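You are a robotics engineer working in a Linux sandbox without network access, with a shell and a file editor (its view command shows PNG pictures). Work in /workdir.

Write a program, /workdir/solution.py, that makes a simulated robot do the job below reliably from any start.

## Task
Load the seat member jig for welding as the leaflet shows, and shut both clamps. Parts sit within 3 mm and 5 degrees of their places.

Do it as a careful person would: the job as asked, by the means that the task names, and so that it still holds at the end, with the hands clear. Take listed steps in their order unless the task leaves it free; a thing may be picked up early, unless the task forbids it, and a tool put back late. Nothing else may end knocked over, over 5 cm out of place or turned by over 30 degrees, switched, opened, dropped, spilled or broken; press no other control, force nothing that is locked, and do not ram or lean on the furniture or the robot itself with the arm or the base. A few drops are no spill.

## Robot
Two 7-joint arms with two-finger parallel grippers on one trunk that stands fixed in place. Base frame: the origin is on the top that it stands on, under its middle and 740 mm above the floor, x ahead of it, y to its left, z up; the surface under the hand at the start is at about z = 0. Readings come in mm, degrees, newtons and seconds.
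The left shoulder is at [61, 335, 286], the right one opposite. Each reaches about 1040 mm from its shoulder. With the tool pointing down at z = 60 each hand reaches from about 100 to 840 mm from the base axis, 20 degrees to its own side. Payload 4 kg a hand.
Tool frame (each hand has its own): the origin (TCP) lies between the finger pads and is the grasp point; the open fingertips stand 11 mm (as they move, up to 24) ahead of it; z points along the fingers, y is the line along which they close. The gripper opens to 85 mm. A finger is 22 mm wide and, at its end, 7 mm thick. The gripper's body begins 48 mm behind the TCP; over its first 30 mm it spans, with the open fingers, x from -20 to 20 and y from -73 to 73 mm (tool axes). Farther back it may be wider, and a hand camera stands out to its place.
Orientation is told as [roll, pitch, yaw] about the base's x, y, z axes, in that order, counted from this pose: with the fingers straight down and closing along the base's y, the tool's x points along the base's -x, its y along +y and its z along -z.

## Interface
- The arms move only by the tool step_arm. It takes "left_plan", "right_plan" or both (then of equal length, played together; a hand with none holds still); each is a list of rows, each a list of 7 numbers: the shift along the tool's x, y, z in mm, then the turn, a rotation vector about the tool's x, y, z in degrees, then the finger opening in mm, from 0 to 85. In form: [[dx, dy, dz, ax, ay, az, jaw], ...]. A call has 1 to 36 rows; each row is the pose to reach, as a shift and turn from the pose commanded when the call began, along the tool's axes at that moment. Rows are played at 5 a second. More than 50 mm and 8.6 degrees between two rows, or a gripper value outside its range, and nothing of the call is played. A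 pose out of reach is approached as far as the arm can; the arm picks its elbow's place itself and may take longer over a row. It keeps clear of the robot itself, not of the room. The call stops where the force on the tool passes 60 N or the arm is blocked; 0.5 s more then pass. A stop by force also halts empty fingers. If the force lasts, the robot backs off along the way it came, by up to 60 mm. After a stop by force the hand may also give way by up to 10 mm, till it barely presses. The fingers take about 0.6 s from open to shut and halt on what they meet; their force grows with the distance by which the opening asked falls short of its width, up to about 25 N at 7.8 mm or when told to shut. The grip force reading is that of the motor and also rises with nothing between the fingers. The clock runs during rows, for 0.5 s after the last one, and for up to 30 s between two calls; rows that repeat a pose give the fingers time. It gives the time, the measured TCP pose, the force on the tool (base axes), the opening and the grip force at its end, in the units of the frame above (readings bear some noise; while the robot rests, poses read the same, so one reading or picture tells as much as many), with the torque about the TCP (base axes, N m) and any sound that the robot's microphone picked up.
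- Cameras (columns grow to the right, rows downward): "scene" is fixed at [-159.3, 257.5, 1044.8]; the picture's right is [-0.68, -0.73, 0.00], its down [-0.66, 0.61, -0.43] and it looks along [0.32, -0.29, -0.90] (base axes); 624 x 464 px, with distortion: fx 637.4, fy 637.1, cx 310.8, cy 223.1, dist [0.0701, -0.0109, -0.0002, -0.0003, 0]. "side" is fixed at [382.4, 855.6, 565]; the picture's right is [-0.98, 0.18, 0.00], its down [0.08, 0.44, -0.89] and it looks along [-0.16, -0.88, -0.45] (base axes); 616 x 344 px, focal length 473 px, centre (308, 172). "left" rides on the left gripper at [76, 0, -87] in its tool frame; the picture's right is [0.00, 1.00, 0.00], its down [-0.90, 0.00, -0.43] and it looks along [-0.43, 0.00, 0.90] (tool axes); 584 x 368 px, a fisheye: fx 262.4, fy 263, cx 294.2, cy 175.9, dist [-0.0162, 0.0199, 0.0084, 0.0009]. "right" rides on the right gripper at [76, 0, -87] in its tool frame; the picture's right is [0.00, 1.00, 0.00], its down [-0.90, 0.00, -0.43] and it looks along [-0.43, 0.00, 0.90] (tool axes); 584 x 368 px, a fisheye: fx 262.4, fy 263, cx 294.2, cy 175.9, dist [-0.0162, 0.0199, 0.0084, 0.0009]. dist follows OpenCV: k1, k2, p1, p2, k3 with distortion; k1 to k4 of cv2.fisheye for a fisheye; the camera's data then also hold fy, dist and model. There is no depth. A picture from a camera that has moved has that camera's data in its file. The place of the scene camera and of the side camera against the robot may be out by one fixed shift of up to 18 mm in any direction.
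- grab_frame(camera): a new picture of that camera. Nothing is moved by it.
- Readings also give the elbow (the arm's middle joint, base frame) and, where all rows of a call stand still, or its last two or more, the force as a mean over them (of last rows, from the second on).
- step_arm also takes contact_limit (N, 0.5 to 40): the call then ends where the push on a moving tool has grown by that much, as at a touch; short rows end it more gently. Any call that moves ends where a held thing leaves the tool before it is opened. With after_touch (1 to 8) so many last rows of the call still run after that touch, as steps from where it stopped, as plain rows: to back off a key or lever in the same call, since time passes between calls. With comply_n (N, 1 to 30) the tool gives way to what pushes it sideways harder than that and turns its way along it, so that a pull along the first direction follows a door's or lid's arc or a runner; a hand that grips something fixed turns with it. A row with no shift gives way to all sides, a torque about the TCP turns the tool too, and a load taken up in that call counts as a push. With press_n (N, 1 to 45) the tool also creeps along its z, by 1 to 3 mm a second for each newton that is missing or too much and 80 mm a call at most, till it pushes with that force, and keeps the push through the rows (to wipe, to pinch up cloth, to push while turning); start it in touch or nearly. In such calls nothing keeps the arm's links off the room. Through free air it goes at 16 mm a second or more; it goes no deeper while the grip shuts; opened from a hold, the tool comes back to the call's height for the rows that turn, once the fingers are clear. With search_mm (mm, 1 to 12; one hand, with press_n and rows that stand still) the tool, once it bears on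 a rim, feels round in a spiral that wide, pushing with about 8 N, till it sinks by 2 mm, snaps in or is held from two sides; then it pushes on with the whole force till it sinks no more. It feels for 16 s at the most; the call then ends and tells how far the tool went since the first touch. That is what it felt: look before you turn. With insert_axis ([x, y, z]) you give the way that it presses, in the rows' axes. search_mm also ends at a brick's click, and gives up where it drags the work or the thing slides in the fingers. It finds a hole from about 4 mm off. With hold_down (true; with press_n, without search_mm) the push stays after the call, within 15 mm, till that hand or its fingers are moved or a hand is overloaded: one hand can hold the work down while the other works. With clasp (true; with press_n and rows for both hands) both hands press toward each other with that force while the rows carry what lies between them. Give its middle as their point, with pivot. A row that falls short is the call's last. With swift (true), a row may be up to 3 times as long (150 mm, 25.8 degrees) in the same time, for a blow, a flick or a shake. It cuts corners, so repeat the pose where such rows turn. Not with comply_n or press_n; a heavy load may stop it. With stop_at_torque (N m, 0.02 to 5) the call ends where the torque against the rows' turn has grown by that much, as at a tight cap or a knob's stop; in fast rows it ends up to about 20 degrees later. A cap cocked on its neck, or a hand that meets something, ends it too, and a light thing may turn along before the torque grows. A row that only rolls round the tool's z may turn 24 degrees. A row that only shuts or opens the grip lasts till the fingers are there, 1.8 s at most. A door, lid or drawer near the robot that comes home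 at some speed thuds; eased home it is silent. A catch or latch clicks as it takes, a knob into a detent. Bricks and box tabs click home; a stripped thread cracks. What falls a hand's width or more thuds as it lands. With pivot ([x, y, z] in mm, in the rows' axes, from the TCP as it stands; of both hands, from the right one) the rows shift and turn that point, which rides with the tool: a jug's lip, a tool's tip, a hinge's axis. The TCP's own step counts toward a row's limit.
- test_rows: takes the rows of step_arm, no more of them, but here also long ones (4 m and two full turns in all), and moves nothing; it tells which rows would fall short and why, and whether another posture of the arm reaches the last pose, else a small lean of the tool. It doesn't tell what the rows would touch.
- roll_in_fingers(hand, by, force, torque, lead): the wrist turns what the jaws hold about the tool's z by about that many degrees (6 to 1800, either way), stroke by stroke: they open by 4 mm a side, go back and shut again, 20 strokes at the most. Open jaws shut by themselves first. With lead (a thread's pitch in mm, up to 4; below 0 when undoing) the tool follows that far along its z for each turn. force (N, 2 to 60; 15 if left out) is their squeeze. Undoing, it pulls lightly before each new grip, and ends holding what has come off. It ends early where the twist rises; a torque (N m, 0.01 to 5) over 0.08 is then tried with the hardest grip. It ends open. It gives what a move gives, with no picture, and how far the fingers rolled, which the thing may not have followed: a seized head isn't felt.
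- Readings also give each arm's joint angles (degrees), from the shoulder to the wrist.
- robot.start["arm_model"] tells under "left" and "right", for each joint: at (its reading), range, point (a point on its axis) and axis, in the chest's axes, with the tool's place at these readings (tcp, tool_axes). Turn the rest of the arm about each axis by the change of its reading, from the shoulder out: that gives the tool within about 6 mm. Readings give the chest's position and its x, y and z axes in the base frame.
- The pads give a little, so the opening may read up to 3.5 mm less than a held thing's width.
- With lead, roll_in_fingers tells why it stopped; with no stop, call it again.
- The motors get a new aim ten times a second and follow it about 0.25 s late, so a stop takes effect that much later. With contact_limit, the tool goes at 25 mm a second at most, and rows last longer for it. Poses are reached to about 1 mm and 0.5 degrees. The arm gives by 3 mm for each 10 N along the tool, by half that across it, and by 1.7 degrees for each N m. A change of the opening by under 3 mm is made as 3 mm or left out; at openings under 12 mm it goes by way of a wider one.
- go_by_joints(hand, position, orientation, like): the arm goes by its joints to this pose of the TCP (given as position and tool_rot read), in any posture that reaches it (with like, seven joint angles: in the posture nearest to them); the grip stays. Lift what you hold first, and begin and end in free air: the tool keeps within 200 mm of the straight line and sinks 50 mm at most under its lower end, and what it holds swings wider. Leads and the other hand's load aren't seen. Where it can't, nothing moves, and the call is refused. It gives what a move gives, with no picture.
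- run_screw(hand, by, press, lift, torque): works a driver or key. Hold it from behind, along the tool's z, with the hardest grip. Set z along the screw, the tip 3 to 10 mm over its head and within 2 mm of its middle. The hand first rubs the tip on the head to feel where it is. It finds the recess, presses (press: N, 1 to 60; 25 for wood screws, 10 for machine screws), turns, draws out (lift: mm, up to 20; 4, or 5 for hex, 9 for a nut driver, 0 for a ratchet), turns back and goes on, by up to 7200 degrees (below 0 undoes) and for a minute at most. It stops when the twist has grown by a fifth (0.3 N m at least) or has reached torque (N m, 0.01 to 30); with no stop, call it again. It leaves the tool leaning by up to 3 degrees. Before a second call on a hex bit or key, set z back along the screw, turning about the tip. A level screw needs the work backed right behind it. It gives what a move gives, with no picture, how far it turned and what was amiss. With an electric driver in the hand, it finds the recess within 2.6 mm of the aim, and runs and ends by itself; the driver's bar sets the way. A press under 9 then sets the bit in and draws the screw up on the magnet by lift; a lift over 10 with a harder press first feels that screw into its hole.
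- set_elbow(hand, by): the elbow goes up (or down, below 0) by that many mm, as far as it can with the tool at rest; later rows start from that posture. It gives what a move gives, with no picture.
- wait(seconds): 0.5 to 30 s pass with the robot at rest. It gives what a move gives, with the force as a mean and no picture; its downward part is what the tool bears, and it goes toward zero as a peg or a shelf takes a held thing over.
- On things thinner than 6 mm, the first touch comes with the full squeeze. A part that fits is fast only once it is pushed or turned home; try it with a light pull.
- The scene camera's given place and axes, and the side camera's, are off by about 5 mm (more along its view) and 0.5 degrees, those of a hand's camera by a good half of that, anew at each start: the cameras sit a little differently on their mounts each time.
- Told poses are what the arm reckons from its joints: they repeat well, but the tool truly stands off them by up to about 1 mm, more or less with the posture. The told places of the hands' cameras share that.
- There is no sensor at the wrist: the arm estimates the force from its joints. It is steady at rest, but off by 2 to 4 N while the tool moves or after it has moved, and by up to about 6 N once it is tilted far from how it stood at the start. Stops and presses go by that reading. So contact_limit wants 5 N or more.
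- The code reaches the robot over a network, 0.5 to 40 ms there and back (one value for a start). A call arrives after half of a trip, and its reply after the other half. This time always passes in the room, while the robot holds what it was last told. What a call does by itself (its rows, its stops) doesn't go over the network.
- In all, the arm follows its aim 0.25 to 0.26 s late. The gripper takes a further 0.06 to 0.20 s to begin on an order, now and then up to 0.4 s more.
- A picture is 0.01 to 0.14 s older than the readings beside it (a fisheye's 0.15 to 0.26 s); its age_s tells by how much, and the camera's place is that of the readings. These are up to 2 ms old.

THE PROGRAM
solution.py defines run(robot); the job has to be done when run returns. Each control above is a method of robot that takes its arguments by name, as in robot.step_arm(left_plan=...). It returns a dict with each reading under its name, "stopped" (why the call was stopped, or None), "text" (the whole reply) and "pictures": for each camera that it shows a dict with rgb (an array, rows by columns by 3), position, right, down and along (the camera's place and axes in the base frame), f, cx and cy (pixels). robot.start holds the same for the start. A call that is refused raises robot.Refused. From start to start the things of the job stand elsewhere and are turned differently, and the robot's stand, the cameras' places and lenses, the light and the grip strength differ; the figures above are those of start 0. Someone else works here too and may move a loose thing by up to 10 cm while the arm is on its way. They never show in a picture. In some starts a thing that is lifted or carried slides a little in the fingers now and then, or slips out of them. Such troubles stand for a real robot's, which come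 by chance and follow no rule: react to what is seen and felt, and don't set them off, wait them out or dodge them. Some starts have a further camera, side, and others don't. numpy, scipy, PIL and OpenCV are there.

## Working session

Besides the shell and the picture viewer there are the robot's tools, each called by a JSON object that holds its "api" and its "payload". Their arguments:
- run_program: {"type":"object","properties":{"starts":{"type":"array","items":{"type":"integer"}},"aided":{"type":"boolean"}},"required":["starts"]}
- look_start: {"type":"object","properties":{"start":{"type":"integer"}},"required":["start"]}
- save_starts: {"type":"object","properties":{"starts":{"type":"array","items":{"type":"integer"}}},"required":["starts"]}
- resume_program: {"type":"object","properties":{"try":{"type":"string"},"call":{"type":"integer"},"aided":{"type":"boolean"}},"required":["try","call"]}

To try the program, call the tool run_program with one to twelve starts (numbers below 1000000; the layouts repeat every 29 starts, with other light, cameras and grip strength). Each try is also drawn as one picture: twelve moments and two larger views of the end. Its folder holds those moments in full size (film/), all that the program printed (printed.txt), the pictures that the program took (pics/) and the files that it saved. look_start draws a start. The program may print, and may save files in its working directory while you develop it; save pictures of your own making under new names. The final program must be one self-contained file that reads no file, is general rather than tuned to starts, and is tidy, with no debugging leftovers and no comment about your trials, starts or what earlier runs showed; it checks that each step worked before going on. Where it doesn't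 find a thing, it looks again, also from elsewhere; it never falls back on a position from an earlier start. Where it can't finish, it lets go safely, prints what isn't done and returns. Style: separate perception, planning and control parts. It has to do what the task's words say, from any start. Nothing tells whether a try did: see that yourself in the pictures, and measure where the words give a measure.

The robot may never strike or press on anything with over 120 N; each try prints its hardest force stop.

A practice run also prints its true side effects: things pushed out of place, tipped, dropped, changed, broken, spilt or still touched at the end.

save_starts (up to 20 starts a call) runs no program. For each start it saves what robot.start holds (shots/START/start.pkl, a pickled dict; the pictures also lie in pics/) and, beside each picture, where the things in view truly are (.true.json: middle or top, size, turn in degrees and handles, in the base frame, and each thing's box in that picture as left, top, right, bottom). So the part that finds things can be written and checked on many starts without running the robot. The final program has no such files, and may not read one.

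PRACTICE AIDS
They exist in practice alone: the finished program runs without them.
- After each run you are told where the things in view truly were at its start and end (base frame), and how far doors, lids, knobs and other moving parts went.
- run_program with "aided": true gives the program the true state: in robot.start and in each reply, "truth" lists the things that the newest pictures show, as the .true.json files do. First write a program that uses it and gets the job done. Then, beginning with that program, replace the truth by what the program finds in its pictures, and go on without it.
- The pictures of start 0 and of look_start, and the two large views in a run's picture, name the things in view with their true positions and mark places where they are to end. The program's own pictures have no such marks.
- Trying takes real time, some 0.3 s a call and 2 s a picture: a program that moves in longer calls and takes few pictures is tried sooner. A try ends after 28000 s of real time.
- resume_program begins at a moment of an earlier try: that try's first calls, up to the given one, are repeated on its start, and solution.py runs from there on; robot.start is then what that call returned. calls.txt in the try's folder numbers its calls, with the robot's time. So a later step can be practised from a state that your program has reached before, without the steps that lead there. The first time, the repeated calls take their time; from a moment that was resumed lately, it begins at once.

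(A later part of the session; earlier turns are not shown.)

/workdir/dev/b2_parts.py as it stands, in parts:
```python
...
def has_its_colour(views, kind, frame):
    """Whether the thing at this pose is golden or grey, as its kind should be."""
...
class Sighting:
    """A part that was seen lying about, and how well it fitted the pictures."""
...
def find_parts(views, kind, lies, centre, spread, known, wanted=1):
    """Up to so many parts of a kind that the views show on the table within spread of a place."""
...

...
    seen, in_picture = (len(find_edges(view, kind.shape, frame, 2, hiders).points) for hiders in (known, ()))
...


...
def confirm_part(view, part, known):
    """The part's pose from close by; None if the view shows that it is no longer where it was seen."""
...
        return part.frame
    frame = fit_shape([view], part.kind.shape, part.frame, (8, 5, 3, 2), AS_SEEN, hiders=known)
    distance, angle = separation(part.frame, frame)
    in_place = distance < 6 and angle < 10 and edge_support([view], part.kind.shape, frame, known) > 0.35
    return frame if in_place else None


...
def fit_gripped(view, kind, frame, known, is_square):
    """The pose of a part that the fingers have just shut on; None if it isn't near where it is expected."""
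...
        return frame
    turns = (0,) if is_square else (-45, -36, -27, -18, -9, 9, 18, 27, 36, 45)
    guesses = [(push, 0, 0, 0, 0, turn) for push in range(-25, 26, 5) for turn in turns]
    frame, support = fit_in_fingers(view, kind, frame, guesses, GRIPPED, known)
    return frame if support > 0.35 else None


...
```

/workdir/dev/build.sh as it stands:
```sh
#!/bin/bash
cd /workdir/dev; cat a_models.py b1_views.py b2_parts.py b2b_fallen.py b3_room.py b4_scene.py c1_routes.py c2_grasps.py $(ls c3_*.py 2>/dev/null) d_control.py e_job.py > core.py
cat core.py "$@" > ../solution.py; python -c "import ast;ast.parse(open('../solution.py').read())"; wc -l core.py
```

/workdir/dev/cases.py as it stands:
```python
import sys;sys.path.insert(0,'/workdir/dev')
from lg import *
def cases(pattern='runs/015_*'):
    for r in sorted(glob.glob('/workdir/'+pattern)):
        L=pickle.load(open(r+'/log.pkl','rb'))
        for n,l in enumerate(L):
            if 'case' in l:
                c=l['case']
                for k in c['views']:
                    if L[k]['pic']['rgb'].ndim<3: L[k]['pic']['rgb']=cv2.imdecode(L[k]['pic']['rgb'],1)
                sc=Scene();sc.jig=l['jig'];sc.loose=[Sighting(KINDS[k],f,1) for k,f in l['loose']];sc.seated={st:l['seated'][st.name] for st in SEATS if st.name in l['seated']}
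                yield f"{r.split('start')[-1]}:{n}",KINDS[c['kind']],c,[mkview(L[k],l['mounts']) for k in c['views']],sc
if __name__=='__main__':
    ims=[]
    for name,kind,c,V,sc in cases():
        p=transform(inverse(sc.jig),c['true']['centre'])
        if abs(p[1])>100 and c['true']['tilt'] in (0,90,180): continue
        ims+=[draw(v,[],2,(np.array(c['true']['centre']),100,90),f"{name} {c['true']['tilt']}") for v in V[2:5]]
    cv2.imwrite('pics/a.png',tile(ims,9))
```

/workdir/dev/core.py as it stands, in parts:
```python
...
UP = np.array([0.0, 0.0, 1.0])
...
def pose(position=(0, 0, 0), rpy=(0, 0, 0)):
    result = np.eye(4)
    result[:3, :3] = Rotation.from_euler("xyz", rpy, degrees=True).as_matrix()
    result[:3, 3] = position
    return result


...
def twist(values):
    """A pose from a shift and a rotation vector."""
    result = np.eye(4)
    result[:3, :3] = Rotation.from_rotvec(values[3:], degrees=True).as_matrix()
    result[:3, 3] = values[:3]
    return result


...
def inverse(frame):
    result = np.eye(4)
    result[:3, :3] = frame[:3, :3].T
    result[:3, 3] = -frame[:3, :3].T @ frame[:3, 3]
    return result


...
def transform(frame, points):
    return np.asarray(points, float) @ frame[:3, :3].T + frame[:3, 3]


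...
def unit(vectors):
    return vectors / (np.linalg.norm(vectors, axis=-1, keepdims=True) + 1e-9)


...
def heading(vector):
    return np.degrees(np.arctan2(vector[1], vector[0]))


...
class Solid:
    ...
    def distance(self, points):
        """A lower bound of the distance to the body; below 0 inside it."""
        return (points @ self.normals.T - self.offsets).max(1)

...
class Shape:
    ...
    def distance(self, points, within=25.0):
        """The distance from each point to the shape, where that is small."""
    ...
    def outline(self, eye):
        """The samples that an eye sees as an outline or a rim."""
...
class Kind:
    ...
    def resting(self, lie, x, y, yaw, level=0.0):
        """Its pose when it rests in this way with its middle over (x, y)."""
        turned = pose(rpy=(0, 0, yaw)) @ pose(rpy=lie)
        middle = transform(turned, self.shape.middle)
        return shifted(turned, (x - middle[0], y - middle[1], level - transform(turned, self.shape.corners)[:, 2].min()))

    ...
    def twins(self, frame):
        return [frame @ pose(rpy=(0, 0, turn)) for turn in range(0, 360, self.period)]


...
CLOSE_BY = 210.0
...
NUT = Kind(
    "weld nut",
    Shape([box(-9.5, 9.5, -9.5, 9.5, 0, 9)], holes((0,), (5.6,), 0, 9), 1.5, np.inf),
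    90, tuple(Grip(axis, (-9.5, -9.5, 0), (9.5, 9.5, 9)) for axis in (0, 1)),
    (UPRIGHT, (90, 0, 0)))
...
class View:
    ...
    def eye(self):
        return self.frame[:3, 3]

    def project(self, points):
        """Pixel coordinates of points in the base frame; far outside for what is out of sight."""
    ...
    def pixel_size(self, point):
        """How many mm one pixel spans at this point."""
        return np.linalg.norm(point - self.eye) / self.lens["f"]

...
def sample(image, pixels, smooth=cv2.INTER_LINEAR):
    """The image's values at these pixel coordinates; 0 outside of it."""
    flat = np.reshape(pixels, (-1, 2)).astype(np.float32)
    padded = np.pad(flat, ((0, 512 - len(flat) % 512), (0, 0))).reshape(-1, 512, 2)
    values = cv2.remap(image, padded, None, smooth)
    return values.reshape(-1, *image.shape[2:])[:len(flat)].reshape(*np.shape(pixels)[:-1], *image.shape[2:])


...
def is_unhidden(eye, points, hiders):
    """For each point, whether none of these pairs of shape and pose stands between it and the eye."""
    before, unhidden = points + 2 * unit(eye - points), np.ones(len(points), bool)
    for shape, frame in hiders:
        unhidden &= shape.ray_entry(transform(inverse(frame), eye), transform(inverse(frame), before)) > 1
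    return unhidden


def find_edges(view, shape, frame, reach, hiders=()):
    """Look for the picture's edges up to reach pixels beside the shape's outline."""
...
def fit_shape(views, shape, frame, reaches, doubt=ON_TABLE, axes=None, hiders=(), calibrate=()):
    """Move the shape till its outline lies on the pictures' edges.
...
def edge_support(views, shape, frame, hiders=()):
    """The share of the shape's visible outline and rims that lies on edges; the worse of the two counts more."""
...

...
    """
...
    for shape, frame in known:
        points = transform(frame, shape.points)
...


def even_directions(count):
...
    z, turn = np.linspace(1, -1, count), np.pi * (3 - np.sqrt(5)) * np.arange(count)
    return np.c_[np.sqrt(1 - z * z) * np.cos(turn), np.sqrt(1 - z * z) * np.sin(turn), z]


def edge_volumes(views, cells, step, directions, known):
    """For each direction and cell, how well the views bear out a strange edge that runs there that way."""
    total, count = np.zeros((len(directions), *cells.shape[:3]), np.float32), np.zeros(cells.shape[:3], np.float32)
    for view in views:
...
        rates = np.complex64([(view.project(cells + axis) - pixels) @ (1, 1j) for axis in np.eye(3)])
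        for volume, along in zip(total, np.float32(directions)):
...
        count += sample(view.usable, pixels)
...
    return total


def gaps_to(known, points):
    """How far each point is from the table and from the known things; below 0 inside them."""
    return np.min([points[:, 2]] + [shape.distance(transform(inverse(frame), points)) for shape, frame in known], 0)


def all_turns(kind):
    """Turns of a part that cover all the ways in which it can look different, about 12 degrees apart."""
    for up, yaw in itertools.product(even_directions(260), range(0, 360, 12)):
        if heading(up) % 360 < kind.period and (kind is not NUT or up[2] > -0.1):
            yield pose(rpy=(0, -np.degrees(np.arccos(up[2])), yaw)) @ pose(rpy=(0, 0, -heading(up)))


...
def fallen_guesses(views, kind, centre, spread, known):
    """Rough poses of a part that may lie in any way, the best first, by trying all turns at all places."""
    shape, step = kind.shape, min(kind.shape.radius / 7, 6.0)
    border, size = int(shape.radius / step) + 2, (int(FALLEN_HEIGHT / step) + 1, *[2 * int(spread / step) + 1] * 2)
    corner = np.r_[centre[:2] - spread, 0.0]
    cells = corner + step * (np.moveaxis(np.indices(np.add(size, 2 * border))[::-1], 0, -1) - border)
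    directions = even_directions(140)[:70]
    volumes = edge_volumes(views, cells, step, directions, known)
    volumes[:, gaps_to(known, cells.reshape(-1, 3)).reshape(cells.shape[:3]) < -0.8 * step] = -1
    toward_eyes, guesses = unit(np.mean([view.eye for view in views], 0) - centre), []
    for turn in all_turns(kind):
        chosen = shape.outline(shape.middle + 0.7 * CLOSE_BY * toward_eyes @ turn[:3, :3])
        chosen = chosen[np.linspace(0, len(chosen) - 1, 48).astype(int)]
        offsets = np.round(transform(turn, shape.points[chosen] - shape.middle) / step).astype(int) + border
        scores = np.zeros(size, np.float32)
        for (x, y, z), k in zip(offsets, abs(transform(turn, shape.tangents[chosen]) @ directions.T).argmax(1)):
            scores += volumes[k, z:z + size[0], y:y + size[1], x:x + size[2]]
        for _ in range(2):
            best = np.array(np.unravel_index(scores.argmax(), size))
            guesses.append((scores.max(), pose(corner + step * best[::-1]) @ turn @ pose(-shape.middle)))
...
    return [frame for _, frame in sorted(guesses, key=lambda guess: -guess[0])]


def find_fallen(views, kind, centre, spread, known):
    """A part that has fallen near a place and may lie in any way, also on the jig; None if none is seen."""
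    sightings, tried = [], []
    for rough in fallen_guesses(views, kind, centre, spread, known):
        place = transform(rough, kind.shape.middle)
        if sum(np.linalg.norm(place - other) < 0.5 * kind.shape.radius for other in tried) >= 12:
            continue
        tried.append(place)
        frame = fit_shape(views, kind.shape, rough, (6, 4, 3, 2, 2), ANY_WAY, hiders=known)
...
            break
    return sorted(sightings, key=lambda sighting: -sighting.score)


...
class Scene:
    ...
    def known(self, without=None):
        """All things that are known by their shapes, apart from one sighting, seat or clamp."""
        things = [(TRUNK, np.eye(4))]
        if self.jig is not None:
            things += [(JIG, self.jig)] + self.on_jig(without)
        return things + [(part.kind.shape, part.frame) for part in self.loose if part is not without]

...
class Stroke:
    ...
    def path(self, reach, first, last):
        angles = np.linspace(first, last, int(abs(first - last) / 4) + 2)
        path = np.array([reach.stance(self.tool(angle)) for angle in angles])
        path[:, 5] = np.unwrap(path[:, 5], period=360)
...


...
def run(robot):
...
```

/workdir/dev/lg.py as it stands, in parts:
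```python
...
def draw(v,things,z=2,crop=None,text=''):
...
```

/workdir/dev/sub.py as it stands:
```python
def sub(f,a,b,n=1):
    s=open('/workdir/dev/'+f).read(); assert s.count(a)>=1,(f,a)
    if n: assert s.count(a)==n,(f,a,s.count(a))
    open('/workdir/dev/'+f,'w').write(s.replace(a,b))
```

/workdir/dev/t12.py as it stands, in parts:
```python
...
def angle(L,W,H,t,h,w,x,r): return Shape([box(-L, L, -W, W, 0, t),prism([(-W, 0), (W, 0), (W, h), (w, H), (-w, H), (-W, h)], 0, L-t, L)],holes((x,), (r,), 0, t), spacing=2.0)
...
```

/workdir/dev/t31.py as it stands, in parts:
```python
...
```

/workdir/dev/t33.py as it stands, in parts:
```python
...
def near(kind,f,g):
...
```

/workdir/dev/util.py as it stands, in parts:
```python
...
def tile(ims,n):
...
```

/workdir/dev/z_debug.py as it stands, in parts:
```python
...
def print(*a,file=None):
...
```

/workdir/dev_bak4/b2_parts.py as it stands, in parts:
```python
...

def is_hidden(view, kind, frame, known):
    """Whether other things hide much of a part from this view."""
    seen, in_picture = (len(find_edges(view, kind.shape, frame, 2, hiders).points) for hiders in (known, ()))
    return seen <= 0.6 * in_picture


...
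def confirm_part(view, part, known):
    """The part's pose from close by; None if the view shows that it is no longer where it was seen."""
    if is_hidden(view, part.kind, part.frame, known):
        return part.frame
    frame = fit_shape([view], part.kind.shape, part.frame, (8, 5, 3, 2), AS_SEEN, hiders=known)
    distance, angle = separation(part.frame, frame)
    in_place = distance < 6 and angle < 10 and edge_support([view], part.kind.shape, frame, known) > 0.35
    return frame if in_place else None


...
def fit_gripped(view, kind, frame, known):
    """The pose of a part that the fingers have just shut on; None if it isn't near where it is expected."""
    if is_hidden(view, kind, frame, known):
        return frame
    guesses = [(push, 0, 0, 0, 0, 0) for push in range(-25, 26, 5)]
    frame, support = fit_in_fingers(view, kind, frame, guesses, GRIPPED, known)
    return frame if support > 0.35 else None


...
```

```bash
cd /workdir; cat > dev/b2b_fallen.py <<'EOF'


def strange_edges(view, known, blur):
    """Maps of the edges that no known thing accounts for, one for each of 16 ways they may run.

    A crowd of edges, as in print, counts for little.
    """
    smooth = cv2.GaussianBlur(view.tones, (0, 0), 0.7)
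    sharp = smooth - cv2.GaussianBlur(view.tones, (0, 0), 2.5)
    slopes = np.sum((cv2.Sobel(sharp, cv2.CV_32F, 1, 0) + 1j * cv2.Sobel(sharp, cv2.CV_32F, 0, 1)) ** 2, 2)
    chosen = cv2.Canny(np.uint8(np.clip(smooth, 0, 255)), 12, 20, L2gradient=True)
    for shape, frame in known:
        points = transform(frame, shape.points)
        pieces = points[:, None] + [[-2.0], [2.0]] * (shape.tangents @ frame[:3, :3].T)[:, None]
        pixels = view.project(pieces[is_unhidden(view.eye, points, known)])
        cv2.polylines(chosen, list(np.int32(np.round(pixels))), False, 0)
    strength = (chosen > 0) * cv2.erode(view.usable, np.ones((5, 5))) * np.clip((np.sqrt(abs(slopes)) - 8) / 16, 0, 1)
    field = ndimage.gaussian_filter(strength * slopes / (abs(slopes) + 1e-9), blur) * 2.5 * blur
    field /= np.maximum(abs(field), 1)
    maps = [np.float32(np.maximum(-(field * np.exp(-2j * np.pi * k / 16)).real, 0)) for k in range(16)]
    return [layer - cv2.GaussianBlur(layer, (0, 0), 4 * blur) for layer in maps]


def even_directions(count):
    """So many directions, spread evenly over the sphere from top to bottom."""
    z, turn = np.linspace(1, -1, count), np.pi * (3 - np.sqrt(5)) * np.arange(count)
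    return np.c_[np.sqrt(1 - z * z) * np.cos(turn), np.sqrt(1 - z * z) * np.sin(turn), z]


def edge_volumes(views, cells, step, directions, known):
    """For each direction and cell, how well the views bear out a strange edge that runs there that way."""
    total, count = np.zeros((len(directions), *cells.shape[:3]), np.float32), np.zeros(cells.shape[:3], np.float32)
    for view in views:
        pixels, blur = view.project(cells), 0.75 * step / view.pixel_size(cells.mean((0, 1, 2)))
        found = np.stack([sample(layer, pixels) for layer in strange_edges(view, known, blur)])
        rates = np.complex64([(view.project(cells + axis) - pixels) @ (1, 1j) for axis in np.eye(3)])
        for volume, along in zip(total, np.float32(directions)):
            way = np.round(np.angle(np.tensordot(along, rates, 1)) * len(found) / np.pi).astype(int) % len(found)
            volume += np.take_along_axis(found, way[None], 0)[0]
        count += sample(view.usable, pixels)
    total /= np.maximum(count, len(views) / 2)
    return total


def gaps_to(known, points):
    """How far each point is from the table and from the known things; below 0 inside them."""
    return np.min([points[:, 2]] + [shape.distance(transform(inverse(frame), points)) for shape, frame in known], 0)


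def all_turns(kind):
    """Turns of a part that cover all the ways in which it can look different, about 12 degrees apart."""
    for up, yaw in itertools.product(even_directions(260), range(0, 360, 12)):
        if heading(up) % 360 < kind.period and (kind is not NUT or up[2] > -0.1):
            yield pose(rpy=(0, -np.degrees(np.arccos(up[2])), yaw)) @ pose(rpy=(0, 0, -heading(up)))


FALLEN_HEIGHT = 75.0
ANY_WAY = np.full(6, 20.0)


def fallen_guesses(views, kind, centre, spread, known):
    """Rough poses of a part that may lie in any way, the best first, by trying all turns at all places."""
    shape, step = kind.shape, min(kind.shape.radius / 7, 6.0)
    border, size = int(shape.radius / step) + 2, (int(FALLEN_HEIGHT / step) + 1, *[2 * int(spread / step) + 1] * 2)
    corner = np.r_[centre[:2] - spread, 0.0]
    cells = corner + step * (np.moveaxis(np.indices(np.add(size, 2 * border))[::-1], 0, -1) - border)
    directions = even_directions(140)[:70]
    volumes = edge_volumes(views, cells, step, directions, known)
    volumes[:, gaps_to(known, cells.reshape(-1, 3)).reshape(cells.shape[:3]) < -0.8 * step] = -1
    toward_eyes, guesses = unit(np.mean([view.eye for view in views], 0) - centre), []
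    for turn in all_turns(kind):
        chosen = shape.outline(shape.middle + 0.7 * CLOSE_BY * toward_eyes @ turn[:3, :3])
        chosen = chosen[np.linspace(0, len(chosen) - 1, 48).astype(int)]
        offsets = np.round(transform(turn, shape.points[chosen] - shape.middle) / step).astype(int) + border
        scores = np.zeros(size, np.float32)
        for (x, y, z), k in zip(offsets, abs(transform(turn, shape.tangents[chosen]) @ directions.T).argmax(1)):
            scores += volumes[k, z:z + size[0], y:y + size[1], x:x + size[2]]
        for _ in range(2):
            best = np.array(np.unravel_index(scores.argmax(), size))
            guesses.append((scores.max(), pose(corner + step * best[::-1]) @ turn @ pose(-shape.middle)))
            scores[tuple(slice(max(0, k - 4), k + 5) for k in best)] = -np.inf
    return [frame for _, frame in sorted(guesses, key=lambda guess: -guess[0])]


def find_fallen(views, kind, centre, spread, known):
    """A part that has fallen near a place and may lie in any way, also on the jig; None if none is seen."""
    sightings, tried = [], []
    for rough in fallen_guesses(views, kind, centre, spread, known):
        place = transform(rough, kind.shape.middle)
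        if sum(np.linalg.norm(place - other) < 0.5 * kind.shape.radius for other in tried) >= 12:
            continue
        tried.append(place)
        frame = fit_shape(views, kind.shape, rough, (6, 4, 3, 2, 2), ANY_WAY, hiders=known)
        is_resting = abs(gaps_to(known, transform(frame, kind.shape.points)).min()) < 2.5
        if is_resting and has_its_colour(views, kind, frame):
            shown = np.mean([share_shown(view, kind, frame, known) for view in views])
            sightings.append(Sighting(kind, frame, min(1, shown + 0.25) * edge_support(views, kind.shape, frame, known)))
            sightings[-1].info = len(tried),round(shown,2)
        if len(tried) == 80:
            break
    return sorted(sightings, key=lambda sighting: -sighting.score)
EOF
python - <<'EOF'
import sys;sys.path.insert(0,'/workdir/dev')
from sub import sub
sub('b2_parts.py','''def is_hidden(view, kind, frame, known):
    """Whether other things hide much of a part from this view."""
    seen, in_picture = (len(find_edges(view, kind.shape, frame, 2, hiders).points) for hiders in (known, ()))
    return seen <= 0.6 * in_picture
''','''def share_shown(view, kind, frame, known):
    """The share of a part's outline in this view that other things don't hide."""
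    seen, in_picture = (len(find_edges(view, kind.shape, frame, 2, hiders).points) for hiders in (known, ()))
    return seen / max(in_picture, 1)
''')
sub('b2_parts.py','if is_hidden(view, part.kind, part.frame, known):','if share_shown(view, part.kind, part.frame, known) < 0.6:')
sub('b2_parts.py','if is_hidden(view, kind, frame, known):','if share_shown(view, kind, frame, known) < 0.6:')
EOF
(python dev/t31.py 30:23 30:30 34:30 34:37 38:30 39:48 41:27 > /tmp/o1 & python dev/t31.py 41:48 44:23 47:18 48:26 48:40 52:23 > /tmp/o2; wait; cat /tmp/o1 /tmp/o2)
```

```text
30:23 weld nut tilt 90 13.8s
    0.75 err [1. 0. 0.] tilt 88 (10, np.float64(0.95))
    0.56 err [86. 28. -2.] tilt 59 (72, np.float64(0.78))
    0.53 err [87. 33. -6.] tilt 58 (47, np.float64(0.62))
30:30 weld nut tilt 0 12.9s
    0.64 err [1. 0. 1.] tilt 3 (7, np.float64(0.9))
    0.55 err [4. 1. 7.] tilt 66 (43, np.float64(0.97))
    0.51 err [ 5.  0. -6.] tilt 24 (54, np.float64(0.7))
34:30 weld nut tilt 180 13.0s
    0.63 err [1. 0. 1.] tilt 2 (4, np.float64(0.97))
    0.51 err [ 3. -5.  8.] tilt 83 (73, np.float64(0.97))
    0.5 err [-41. -42.  14.] tilt 56 (61, np.float64(1.0))
34:37 angle bracket tilt 0 10.8s
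    0.79 err [-0.  1.  0.] tilt 0 (21, np.float64(0.91))
    0.42 err [-6. 18. 19.] tilt 96 (48, np.float64(0.91))
    0.36 err [-7. 18. 23.] tilt 90 (59, np.float64(0.94))
38:30 weld nut tilt 0 11.3s
    0.7 err [ 0. -0. -1.] tilt 0 (7, np.float64(0.87))
    0.53 err [-2. -3. 11.] tilt 80 (37, np.float64(0.91))
    0.53 err [ 0. -1.  6.] tilt 36 (36, np.float64(0.93))
39:48 bridge bracket tilt 20 11.5s
    0.74 err [ 1. -0.  0.] tilt 20 (3, np.float64(0.98))
    0.43 err [41. 12. 15.] tilt 161 (34, np.float64(0.98))
    0.39 err [42. 12. 23.] tilt 160 (64, np.float64(0.99))
41:27 weld nut tilt 0 12.3s
    0.72 err [ 0. -0.  0.] tilt 2 (11, np.float64(1.0))
    0.6 err [ 72. -80.  25.] tilt 43 (28, np.float64(0.87))
    0.51 err [ 0. -1.  3.] tilt 34 (48, np.float64(1.0))
41:48 bridge bracket tilt 161 11.7s
    0.84 err [-0. -0. -0.] tilt 162 (22, np.float64(1.0))
    0.28 err [ -1. -29.  14.] tilt 132 (41, np.float64(0.99))
    0.27 err [-4. -1. 12.] tilt 141 (26, np.float64(1.0))
44:23 weld nut tilt 0 12.9s
    0.73 err [-1. -0.  0.] tilt 2 (8, np.float64(1.0))
    0.5 err [-1. -2.  7.] tilt 67 (49, np.float64(1.0))
    0.46 err [-4. -2.  7.] tilt 54 (44, np.float64(1.0))
47:18 channel tilt 32 17.8s
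    0.65 err [-0. -1.  0.] tilt 31 (2, np.float64(1.0))
    0.29 err [-0. -1.  0.] tilt 148 (3, np.float64(1.0))
    0.29 err [41. 28. 13.] tilt 105 (17, np.float64(0.98))
48:26 weld nut tilt 57 12.3s
    0.59 err [ 2. -0.  0.] tilt 75 (63, np.float64(1.0))
    0.59 err [ 1. -0.  3.] tilt 59 (68, np.float64(1.0))
    0.4 err [ 75. -35. -36.] tilt 84 (73, np.float64(1.0))
48:40 angle bracket tilt 35 10.5s
    0.64 err [ 0. -0.  0.] tilt 36 (25, np.float64(0.98))
    0.48 err [  1. -72. -17.] tilt 121 (71, np.float64(0.69))
    0.36 err [ -0. -71. -14.] tilt 124 (28, np.float64(0.79))
52:23 weld nut tilt 90 11.9s
    0.75 err [-1.  0.  1.] tilt 90 (14, np.float64(0.98))
    0.41 err [  4.   2. -14.] tilt 101 (50, np.float64(0.48))
    0.38 err [  2.   4. -13.] tilt 74 (33, np.float64(0.48))
```

```bash
cd /workdir; cat > dev/t34.py <<'EOF'
from cases import *
for name,kind,c,V,sc in cases():
    t=c['true'];T=np.array(t['centre']);out=[]
    for vs in (V[:2],V):
        t0=time.process_time()
        S=find_parts(vs,kind,kind.lies,c['spot'],220,sc.known(),1)
        out.append([(round(float(s.score),2),(s.middle-T).round().tolist(),round(np.degrees(np.arccos(s.frame[2,2]))),round(gaps_to(sc.known(),transform(s.frame,kind.shape.points)).min(),1).item()) for s in S])
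    print(name,kind.name,transform(inverse(sc.jig),T).round(),'tilt',t['tilt'],*out,flush=True)
EOF
python dev/t34.py
```

```text
30:23 weld nut [-48.  11.  48.] tilt 90 [] []
30:30 weld nut [14. -9. 43.] tilt 0 [] []/workdir/dev/t34.py:7: RuntimeWarning: invalid value encountered in arccos
  out.append([(round(float(s.score),2),(s.middle-T).round().tolist(),round(np.degrees(np.arccos(s.frame[2,2]))),round(gaps_to(sc.known(),transform(s.frame,kind.shape.points)).min(),1).item()) for s in S])
Traceback (most recent call last):
  File "/workdir/dev/t34.py", line 7, in <module>
    out.append([(round(float(s.score),2),(s.middle-T).round().tolist(),round(np.degrees(np.arccos(s.frame[2,2]))),round(gaps_to(sc.known(),transform(s.frame,kind.shape.points)).min(),1).item()) for s in S])
                                                                       ~~~~~^^^^^^^^^^^^^^^^^^^^^^^^^^^^^^^^^^^^^
ValueError: cannot convert float NaN to integer
```

```bash
cd /workdir; sed -i 's/np.arccos(s.frame\[2,2\])/np.arccos(np.clip(s.frame[2,2],-1,1))/' dev/t34.py dev/t31.py; python dev/t34.py
```

```text
30:23 weld nut [-48.  11.  48.] tilt 90 [] []
30:30 weld nut [14. -9. 43.] tilt 0 [] []
34:23 weld nut [ -32. -127.    5.] tilt 0 [(0.77, [-0.0, 0.0, -0.0], 0, 0.0)] [(0.73, [-0.0, 1.0, -0.0], 0, 0.0)]
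34:30 weld nut [20. 10. 43.] tilt 180 [(0.72, [60.0, -133.0, -39.0], 0, -0.0)] [(0.72, [59.0, -133.0, -38.0], 0, 0.0)]
34:37 angle bracket [-106.  -61.   37.] tilt 0 [(0.6, [-157.0, 142.0, -12.0], 90, 0.0)] []
34:44 bridge bracket [ 106. -120.   26.] tilt 90 [(0.62, [0.0, 0.0, -0.0], 90, 0.0)] [(0.6, [0.0, 1.0, -0.0], 90, 0.0)]
38:23 weld nut [-371. -162.   10.] tilt 90 [] [(0.51, [1.0, -1.0, -1.0], 90, -0.0)]
38:30 weld nut [ 14. -41.  21.] tilt 0 [] []
38:37 angle bracket [ -37. -134.    2.] tilt 145 [(0.72, [1.0, -1.0, 0.0], 144, -0.0)] [(0.73, [1.0, -1.0, 0.0], 145, -0.0)]
38:44 bridge bracket [ 134. -169.   13.] tilt 180 [(0.8, [2.0, 0.0, -1.0], 180, -0.0)] [(0.75, [1.0, 0.0, -1.0], 180, 0.0)]
39:27 weld nut [-279.  -74.    5.] tilt 0 [(0.76, [0.0, -0.0, -1.0], 0, -0.0)] [(0.66, [0.0, -1.0, -0.0], 0, 0.0)]
39:34 weld nut [  29. -163.   10.] tilt 90 [(0.58, [-0.0, 0.0, -1.0], 90, -0.0)] [(0.56, [1.0, -0.0, -0.0], 90, 0.0)]
39:41 angle bracket [-102. -112.   21.] tilt 0 [(0.76, [-0.0, -0.0, -0.0], 0, -0.0)] [(0.74, [-0.0, -0.0, -0.0], 0, -0.0)]
39:48 bridge bracket [ 45. -32.  44.] tilt 20 [] []
41:27 weld nut [-29. -46.  21.] tilt 0 [] []
41:34 weld nut [-29. -46.  21.] tilt 0 [(0.74, [-60.0, -63.0, -12.0], 90, -0.0)] [(0.71, [-60.0, -62.0, -11.0], 90, 0.0)]
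41:41 angle bracket [-254.  -95.   21.] tilt 0 [(0.78, [-0.0, -1.0, -0.0], 0, 0.0)] [(0.78, [-0.0, -0.0, -0.0], 0, 0.0)]
41:48 bridge bracket [ 87. -93.  20.] tilt 161 [] []
44:23 weld nut [-43. -59.  21.] tilt 0 [] []
44:30 weld nut [-201. -172.    5.] tilt 0 [(0.75, [-1.0, -1.0, -1.0], 0, -0.0)] [(0.66, [-1.0, -1.0, -0.0], 0, 0.0)]
44:37 angle bracket [-124. -194.   29.] tilt 90 [(0.69, [-1.0, -2.0, -0.0], 90, -0.0)] [(0.7, [-1.0, -0.0, -0.0], 90, -0.0)]
44:44 bridge bracket [  95. -156.   13.] tilt 180 [(0.8, [-0.0, -1.0, -1.0], 180, 0.0)] [(0.76, [-0.0, -0.0, -1.0], 180, 0.0)]
47:18 channel [ -8. -41.  45.] tilt 32 [] []
48:26 weld nut [-8. 16. 49.] tilt 57 [(0.56, [88.0, -73.0, -39.0], 90, -0.0)] []
48:33 weld nut [-9. 16. 49.] tilt 55 [] []
48:40 angle bracket [-129.    1.   70.] tilt 35 [] []
52:23 weld nut [-45.  11.  48.] tilt 90 [] []
52:32 angle bracket [ -96. -103.   21.] tilt 0 [(0.8, [-2.0, -0.0, -0.0], 0, -0.0)] [(0.75, [-1.0, -0.0, -0.0], 0, 0.0)]
52:39 bridge bracket [ 101. -143.   13.] tilt 180 [(0.79, [-1.0, 0.0, -1.0], 180, -0.0)] [(0.73, [-1.0, 0.0, -1.0], 180, 0.0)]
```

```bash
cd /workdir; python - <<'EOF'
import sys;sys.path.insert(0,'/workdir/dev')
from sub import sub
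s=open('dev/b2b_fallen.py').read()
i=s.index('def find_fallen')
s=s[:i]+'''def levelled(kind, frame):
    """The pose with a small tilt taken out that sets it apart from one of the part's ways of resting."""
    ups = np.array([twin[2, :3] for lie in kind.lies for twin in kind.twins(pose(rpy=lie))]) @ frame[:3, :3].T
    up, middle = ups[ups[:, 2].argmax()], pose(transform(frame, kind.shape.middle))
    if up[2] < np.cos(np.radians(5)):
        return None
    return middle @ twist(np.r_[0, 0, 0, np.degrees(np.cross(up, UP))]) @ inverse(middle) @ frame


def fit_fallen(views, kind, rough, known):
    """A part that may lie in any way, fitted from a rough pose; it scores 0 where it couldn't be there."""
    frame = fit_shape(views, kind.shape, rough, (6, 4, 3, 2, 2), ANY_WAY, hiders=known)
    level = levelled(kind, frame)
    if level is not None:
        frame = fit_shape(views, kind.shape, level, (3, 2), LEVEL, hiders=known)
    if abs(gaps_to(known, transform(frame, kind.shape.points)).min()) > 2.5 or not has_its_colour(views, kind, frame):
        return Sighting(kind, frame, 0.0)
    shown = np.mean([share_shown(view, kind, frame, known) for view in views])
    return Sighting(kind, frame, min(1, shown + 0.25) * edge_support(views, kind.shape, frame, known))


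def find_fallen(views, kind, centre, spread, known):
    """Up to three places near this one where a part seems to have fallen, also on the jig; the likeliest first."""
    is_near = lambda first, second: np.linalg.norm(first - second) < 0.5 * kind.shape.radius
    tried, fits, sightings = [], [], []
    for rough in fallen_guesses(views, kind, centre, spread, known):
        place = transform(rough, kind.shape.middle)
        if len(tried) < 80 and sum(is_near(place, other) for other in tried) < 12:
            tried.append(place)
            fits.append(fit_fallen(views, kind, rough, known))
    for fit in sorted(fits, key=lambda fit: -fit.score):
        if fit.score > 0.45 and not any(is_near(fit.middle, other.middle) for other in sightings):
            sightings.append(fit)
    return sightings[:3]
'''
s=s.replace('ANY_WAY = np.full(6, 20.0)\n','ANY_WAY = np.full(6, 20.0)\nLEVEL = np.array([20.0, 20.0, 20.0, 1e-3, 1e-3, 20.0])\n')
s=s.replace('''"""The pose with a small tilt taken out that sets it apart from one of the part's ways of resting."""''','''"""The pose turned into the nearest of the part's ways of resting; None if none is near."""''')
open('dev/b2b_fallen.py','w').write(s)
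EOF
cat > dev/t35.py <<'EOF'
from cases import *
R={}
for n,(name,kind,c,V,sc) in enumerate(cases()):
    if n%2!=int(sys.argv[1]): continue
    t=c['true'];T=np.array(t['centre']);t0=time.process_time()
    S=find_fallen(V[2:5],kind,T*(1,1,0)+(12,-9,0),40,sc.known())
    print(name,kind.name,'tilt',t['tilt'],f'{time.process_time()-t0:.0f}s',[(round(float(s.score),2),round(edge_support(V[:2],kind.shape,s.frame,sc.known()),2),(s.middle-T).round().tolist(),round(np.degrees(np.arccos(np.clip(s.frame[2,2],-1,1))))) for s in S],flush=True)
    if S: R[name]=S[0].frame
pickle.dump(R,open(f'data/fallen_{sys.argv[1]}.pkl','wb'))
EOF
(python dev/t35.py 0 > /tmp/o1 & sleep 2; python dev/t35.py 1 > /tmp/o2; wait; cat /tmp/o1 /tmp/o2)
```

```text
30:23 weld nut tilt 90 8s [(0.74, 0.7, [1.0, 0.0, 0.0], 90), (0.48, 0.34, [-4.0, 5.0, 4.0], 44), (0.46, 0.53, [-14.0, 4.0, -12.0], 81)]
34:23 weld nut tilt 0 7s [(0.64, 0.32, [4.0, 2.0, 4.0], 88), (0.56, 0.47, [-3.0, 4.0, 4.0], 84)]
34:37 angle bracket tilt 0 10s [(0.77, 0.79, [-0.0, 1.0, 0.0], 0)]
38:23 weld nut tilt 90 8s [(0.61, 0.56, [1.0, -1.0, -2.0], 90)]
38:37 angle bracket tilt 145 10s [(0.85, 0.72, [1.0, -1.0, -0.0], 145), (0.57, 0.56, [23.0, -7.0, 32.0], 37)]
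39:27 weld nut tilt 0 8s [(0.65, 0.73, [0.0, -1.0, 0.0], 0), (0.5, 0.39, [-4.0, 2.0, 6.0], 95)]
39:41 angle bracket tilt 0 10s [(0.75, 0.78, [0.0, -0.0, 0.0], 0)]
41:27 weld nut tilt 0 7s [(0.72, 0.78, [0.0, -0.0, 0.0], 0), (0.49, 0.44, [-3.0, -0.0, 9.0], 92), (0.45, 0.39, [12.0, -12.0, 31.0], 52)]
41:41 angle bracket tilt 0 11s [(0.79, 0.78, [-0.0, -0.0, 1.0], 0)]
44:23 weld nut tilt 0 8s [(0.71, 0.75, [-1.0, -0.0, 0.0], 0), (0.48, 0.18, [-12.0, -30.0, -12.0], 70), (0.47, 0.52, [-2.0, -2.0, 7.0], 53)]
44:37 angle bracket tilt 90 10s [(0.81, 0.47, [-1.0, -0.0, -0.0], 90)]
47:18 channel tilt 32 12s [(0.65, 0.66, [-0.0, -1.0, 0.0], 31)]
48:33 weld nut tilt 55 8s [(0.61, 0.53, [-23.0, -40.0, -1.0], 89), (0.55, 0.5, [-2.0, -1.0, 3.0], 76), (0.48, 0.19, [13.0, -25.0, -8.0], 74)]
52:23 weld nut tilt 90 7s [(0.75, 0.63, [-1.0, 0.0, 1.0], 90)]
52:39 bridge bracket tilt 180 11s [(0.74, 0.73, [-1.0, -0.0, -1.0], 180)]
30:30 weld nut tilt 0 8s [(0.65, 0.6, [1.0, 0.0, 1.0], 0), (0.55, 0.44, [4.0, 1.0, 7.0], 66), (0.5, 0.53, [-3.0, 3.0, 8.0], 77)]
34:30 weld nut tilt 180 7s [(0.67, 0.39, [-3.0, 22.0, 4.0], 54), (0.63, 0.69, [1.0, 0.0, 1.0], 0), (0.53, 0.22, [-24.0, -14.0, 2.0], 58)]
34:44 bridge bracket tilt 90 10s [(0.57, 0.64, [1.0, 0.0, -2.0], 90)]
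38:30 weld nut tilt 0 7s [(0.7, 0.77, [0.0, -0.0, -1.0], 0), (0.57, 0.39, [-23.0, -20.0, 35.0], 53), (0.52, 0.47, [-1.0, -0.0, 9.0], 62)]
38:44 bridge bracket tilt 180 11s [(0.83, 0.75, [1.0, 1.0, -1.0], 180)]
39:34 weld nut tilt 90 8s [(0.58, 0.59, [1.0, -1.0, 1.0], 84)]
39:48 bridge bracket tilt 20 10s [(0.74, 0.73, [1.0, -0.0, 0.0], 20), (0.52, 0.41, [31.0, 6.0, 26.0], 107)]
41:34 weld nut tilt 0 8s [(0.68, 0.83, [0.0, -0.0, 0.0], 0), (0.49, 0.44, [-0.0, -1.0, 9.0], 42)]
41:48 bridge bracket tilt 161 10s [(0.84, 0.86, [-0.0, -0.0, -0.0], 162)]
44:30 weld nut tilt 0 8s [(0.66, 0.78, [-1.0, -1.0, 0.0], 0), (0.55, 0.54, [-5.0, 0.0, 7.0], 81)]
44:44 bridge bracket tilt 180 11s [(0.78, 0.84, [-0.0, -0.0, -1.0], 180)]
48:26 weld nut tilt 57 9s [(0.59, 0.61, [1.0, -0.0, 1.0], 61), (0.57, 0.4, [-6.0, 0.0, 13.0], 87)]
48:40 angle bracket tilt 35 10s [(0.64, 0.67, [0.0, -0.0, 0.0], 36)]
52:32 angle bracket tilt 0 10s [(0.81, 0.82, [-1.0, -0.0, 0.0], 0)]
```

```bash
cd /workdir; sed -i 's/find_fallen(V\[2:5\],/find_fallen(V,/; s/if n%2!=int(sys.argv\[1\]): continue/if n%2!=int(sys.argv[1]) or (len(sys.argv)>2 and kind is not NUT): continue/; s/^pickle.dump/if len(sys.argv)==2: pickle.dump/' dev/t35.py; (python dev/t35.py 0 n > /tmp/o1 & sleep 2; python dev/t35.py 1 n > /tmp/o2; wait; cat /tmp/o1 /tmp/o2)
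cat > dev/t36.py <<'EOF'
from cases import *
ims=[]
for name,kind,c,V,sc in cases():
    if name in sys.argv[1:]: ims+=[draw(v,[],5,(np.array(c['true']['centre']),150,130),name) for v in V]
cv2.imwrite('pics/a.png',tile(ims,5))
EOF
python dev/t36.py 34:23 34:30 48:33 39:34
```

```text
30:23 weld nut tilt 90 13s [(0.73, 0.72, [1.0, 0.0, 0.0], 90), (0.48, 0.49, [4.0, 2.0, 11.0], 74), (0.46, 0.48, [-3.0, 8.0, -3.0], 68)]
34:23 weld nut tilt 0 13s [(0.69, 0.75, [-0.0, 0.0, 0.0], 0), (0.46, 0.52, [-2.0, -1.0, 9.0], 56)]
38:23 weld nut tilt 90 12s [(0.61, 0.58, [-0.0, -2.0, -1.0], 78)]
39:27 weld nut tilt 0 12s [(0.69, 0.75, [0.0, -1.0, -0.0], 0)]
41:27 weld nut tilt 0 12s [(0.74, 0.77, [0.0, -0.0, 0.0], 0), (0.51, 0.59, [3.0, 3.0, 7.0], 90)]
44:23 weld nut tilt 0 12s [(0.76, 0.75, [-1.0, -0.0, 0.0], 0)]
48:33 weld nut tilt 55 13s [(0.59, 0.53, [-23.0, -40.0, -2.0], 91), (0.53, 0.52, [-6.0, -1.0, 8.0], 93), (0.49, 0.51, [2.0, -1.0, 2.0], 48)]
52:23 weld nut tilt 90 11s [(0.72, 0.69, [-1.0, 1.0, 0.0], 90), (0.54, 0.5, [-1.0, 1.0, 10.0], 82)]
30:30 weld nut tilt 0 14s [(0.61, 0.59, [1.0, 1.0, 1.0], 0), (0.5, 0.45, [4.0, 1.0, 8.0], 69), (0.5, 0.59, [-3.0, 3.0, 10.0], 80)]
34:30 weld nut tilt 180 14s [(0.66, 0.7, [1.0, 0.0, 1.0], 0), (0.56, 0.65, [-1.0, -5.0, -4.0], 90), (0.52, 0.58, [5.0, -6.0, 1.0], 86)]
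38:30 weld nut tilt 0 12s [(0.75, 0.78, [0.0, -0.0, -1.0], 0), (0.57, 0.63, [3.0, 4.0, 4.0], 85), (0.52, 0.54, [-4.0, -1.0, 8.0], 84)]
39:34 weld nut tilt 90 13s [(0.57, 0.59, [3.0, -2.0, -1.0], 82)]
41:34 weld nut tilt 0 11s [(0.76, 0.84, [0.0, -0.0, 0.0], 0), (0.48, 0.45, [0.0, -1.0, 7.0], 48)]
44:30 weld nut tilt 0 11s [(0.72, 0.79, [-1.0, -1.0, 0.0], 0), (0.48, 0.53, [3.0, -5.0, 6.0], 93), (0.47, 0.55, [-1.0, 0.0, 8.0], 70)]
48:26 weld nut tilt 57 12s [(0.59, 0.64, [0.0, -0.0, 1.0], 60), (0.48, 0.45, [2.0, -1.0, 8.0], 60), (0.47, 0.41, [-6.0, -0.0, 11.0], 90)]
```

View /workdir/pics/a.png

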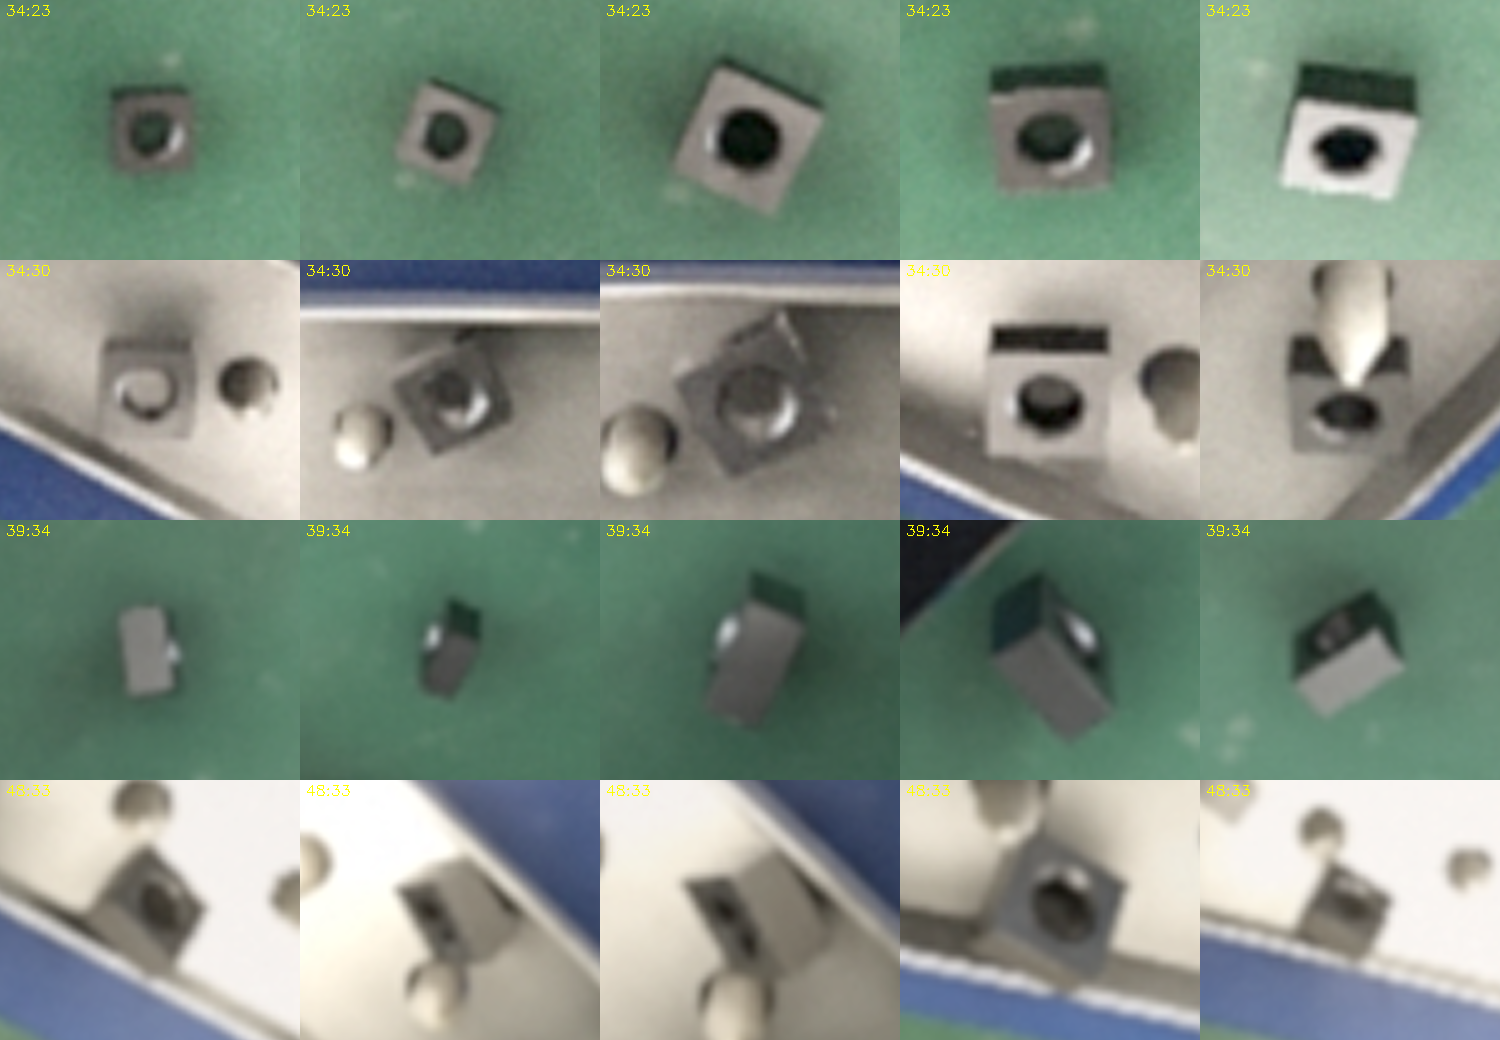

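```bash
cd /workdir; python - <<'EOF'
import sys;sys.path.insert(0,'/workdir/dev')
from sub import sub
s=open('dev/b2b_fallen.py').read()
i=s.index('def levelled');j=s.index('def find_fallen')
s=s[:i]+'''def levelled(kind, frame):
    """The pose turned into the nearest of the part's ways of resting; None if none is near."""
    ups = np.array([twin[2, :3] for lie in kind.lies for twin in kind.twins(pose(rpy=lie))]) @ frame[:3, :3].T
    up, middle = ups[ups[:, 2].argmax()], pose(transform(frame, kind.shape.middle))
    if up[2] < np.cos(np.radians(15)):
        return None
    turn = unit(np.cross(up, UP)) * np.degrees(np.arccos(min(up[2], 1.0)))
    return middle @ twist(np.r_[0, 0, 0, turn]) @ inverse(middle) @ frame


def fallen_score(views, kind, frame, known):
    """How well the views bear out a part at this pose; 0 where it couldn't rest there."""
    if abs(gaps_to(known, transform(frame, kind.shape.points)).min()) > 2.5 or not has_its_colour(views, kind, frame):
        return 0.0
    shown = np.mean([share_shown(view, kind, frame, known) for view in views])
    return min(1, shown + 0.25) * edge_support(views, kind.shape, frame, known)


def fit_fallen(views, kind, rough, known):
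    """A part that may lie in any way, fitted from a rough pose; level, unless it clearly leans."""
    frame = fit_shape(views, kind.shape, rough, (6, 4, 3, 2, 2), ANY_WAY, hiders=known)
    fits = [Sighting(kind, frame, fallen_score(views, kind, frame, known) - 0.07)]
    level = levelled(kind, frame)
    if level is not None:
        level = fit_shape(views, kind.shape, level, (4, 3, 2), LEVEL, hiders=known)
        fits.append(Sighting(kind, level, fallen_score(views, kind, level, known)))
    return max(fits, key=lambda fit: fit.score)


'''+s[j:]
open('dev/b2b_fallen.py','w').write(s)
EOF
(python dev/t35.py 0 > /tmp/o1 & sleep 2; python dev/t35.py 1 > /tmp/o2; wait; cat /tmp/o1 /tmp/o2); cat dev/t26.py
```

```text
30:23 weld nut tilt 90 14s [(0.73, 0.72, [1.0, 0.0, 0.0], 90), (0.46, 0.61, [3.0, 0.0, -8.0], 90)]
34:23 weld nut tilt 0 14s [(0.69, 0.75, [-0.0, 0.0, 0.0], 0)]
34:37 angle bracket tilt 0 14s [(0.78, 0.8, [-0.0, 1.0, 0.0], 0)]
38:23 weld nut tilt 90 13s [(0.59, 0.56, [1.0, -1.0, -1.0], 90)]
38:37 angle bracket tilt 145 15s [(0.8, 0.73, [1.0, -1.0, -0.0], 145), (0.51, 0.6, [23.0, -7.0, 32.0], 37)]
39:27 weld nut tilt 0 13s [(0.69, 0.75, [0.0, -1.0, -0.0], 0)]
39:41 angle bracket tilt 0 15s [(0.77, 0.78, [0.0, -0.0, 0.0], 0)]
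41:27 weld nut tilt 0 14s [(0.74, 0.77, [0.0, -0.0, 0.0], 0), (0.47, 0.57, [3.0, 3.0, 7.0], 90)]
41:41 angle bracket tilt 0 16s [(0.78, 0.78, [-0.0, -0.0, 1.0], 0)]
44:23 weld nut tilt 0 12s [(0.76, 0.74, [-1.0, -0.0, 0.0], 0)]
44:37 angle bracket tilt 90 14s [(0.68, 0.47, [-1.0, -0.0, -0.0], 90)]
47:18 channel tilt 32 16s [(0.58, 0.66, [-0.0, -1.0, 0.0], 31)]
48:33 weld nut tilt 55 14s [(0.59, 0.55, [-23.0, -39.0, -2.0], 90), (0.49, 0.5, [-6.0, -1.0, 5.0], 90)]
52:23 weld nut tilt 90 13s [(0.72, 0.69, [-1.0, 1.0, 0.0], 90)]
52:39 bridge bracket tilt 180 17s [(0.74, 0.76, [-1.0, -0.0, -1.0], 180)]
30:30 weld nut tilt 0 13s [(0.62, 0.61, [1.0, 1.0, 1.0], 0), (0.48, 0.55, [4.0, -3.0, -5.0], 90)]
34:30 weld nut tilt 180 14s [(0.66, 0.7, [1.0, 0.0, 1.0], 0), (0.56, 0.65, [-1.0, -5.0, -4.0], 90), (0.45, 0.58, [5.0, -6.0, 1.0], 86)]
34:44 bridge bracket tilt 90 17s [(0.62, 0.8, [0.0, 1.0, 0.0], 90)]
38:30 weld nut tilt 0 12s [(0.75, 0.78, [0.0, -0.0, -1.0], 0), (0.5, 0.63, [3.0, 4.0, 4.0], 85), (0.48, 0.43, [-4.0, -1.0, 8.0], 90)]
38:44 bridge bracket tilt 180 16s [(0.81, 0.8, [1.0, 1.0, -0.0], 180)]
39:34 weld nut tilt 90 15s [(0.53, 0.53, [1.0, -0.0, 0.0], 90)]
39:48 bridge bracket tilt 20 16s [(0.66, 0.73, [1.0, -0.0, 0.0], 20)]
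41:34 weld nut tilt 0 12s [(0.76, 0.84, [0.0, -0.0, 0.0], 0), (0.47, 0.46, [3.0, 5.0, 5.0], 90)]
41:48 bridge bracket tilt 161 14s [(0.78, 0.87, [-0.0, -1.0, -0.0], 162)]
44:30 weld nut tilt 0 12s [(0.72, 0.79, [-1.0, -1.0, 0.0], 0)]
44:44 bridge bracket tilt 180 16s [(0.8, 0.86, [-0.0, -1.0, -0.0], 180)]
48:26 weld nut tilt 57 13s [(0.52, 0.64, [0.0, -0.0, 1.0], 60)]
48:40 angle bracket tilt 35 14s [(0.59, 0.67, [0.0, -0.0, 0.0], 35)]
52:32 angle bracket tilt 0 15s [(0.83, 0.86, [-1.0, -0.0, 0.0], 0)]
import sys;sys.path.insert(0,'dev')
from lg import *
L=getlog('014_start0');sc,R=rebuild(L,24,0)
sc.seated[SEATS[1]]=sc.jig@SEATS[1].place
part=[p for p in sc.loose if p.kind is NUT][0]
print(part.middle,heading(part.frame[:3,0]))
H=sc.room.heights
im=cv2.applyColorMap(np.uint8(np.clip(H,0,255)),cv2.COLORMAP_JET)
cv2.imwrite('pics/a.png',cv2.resize(im[110:310,40:200].transpose(1,0,2)[::-1,::-1],None,fx=5,fy=5,interpolation=cv2.INTER_NEAREST))
for rem in (0,1):
    if rem: sc.loose=[p for p in sc.loose if p.kind is not ANGLE]
    sp=sc.space(part)
    spots=free_spots(sp,list(R.values()),sc.jig,NUT,part.middle)[:3]
    for h,r in R.items():
        for name,goals,entry,sk in [('seat',NUT.twins(sc.jig@SEATS[2].place),SEATS[2].entry,SQUARE)]+[('park',parking_goals(NUT,UPRIGHT,s),0,ASKEW) for s in spots]:
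            t=time.time();o=list(itertools.islice(transfers(r,sp,part,goals,entry,0,sk),2))
            print(rem,h,name,[(round(c,1),tool_rpy(x.pick).round(),x.gap) for c,x in o],round(time.time()-t,1))
```

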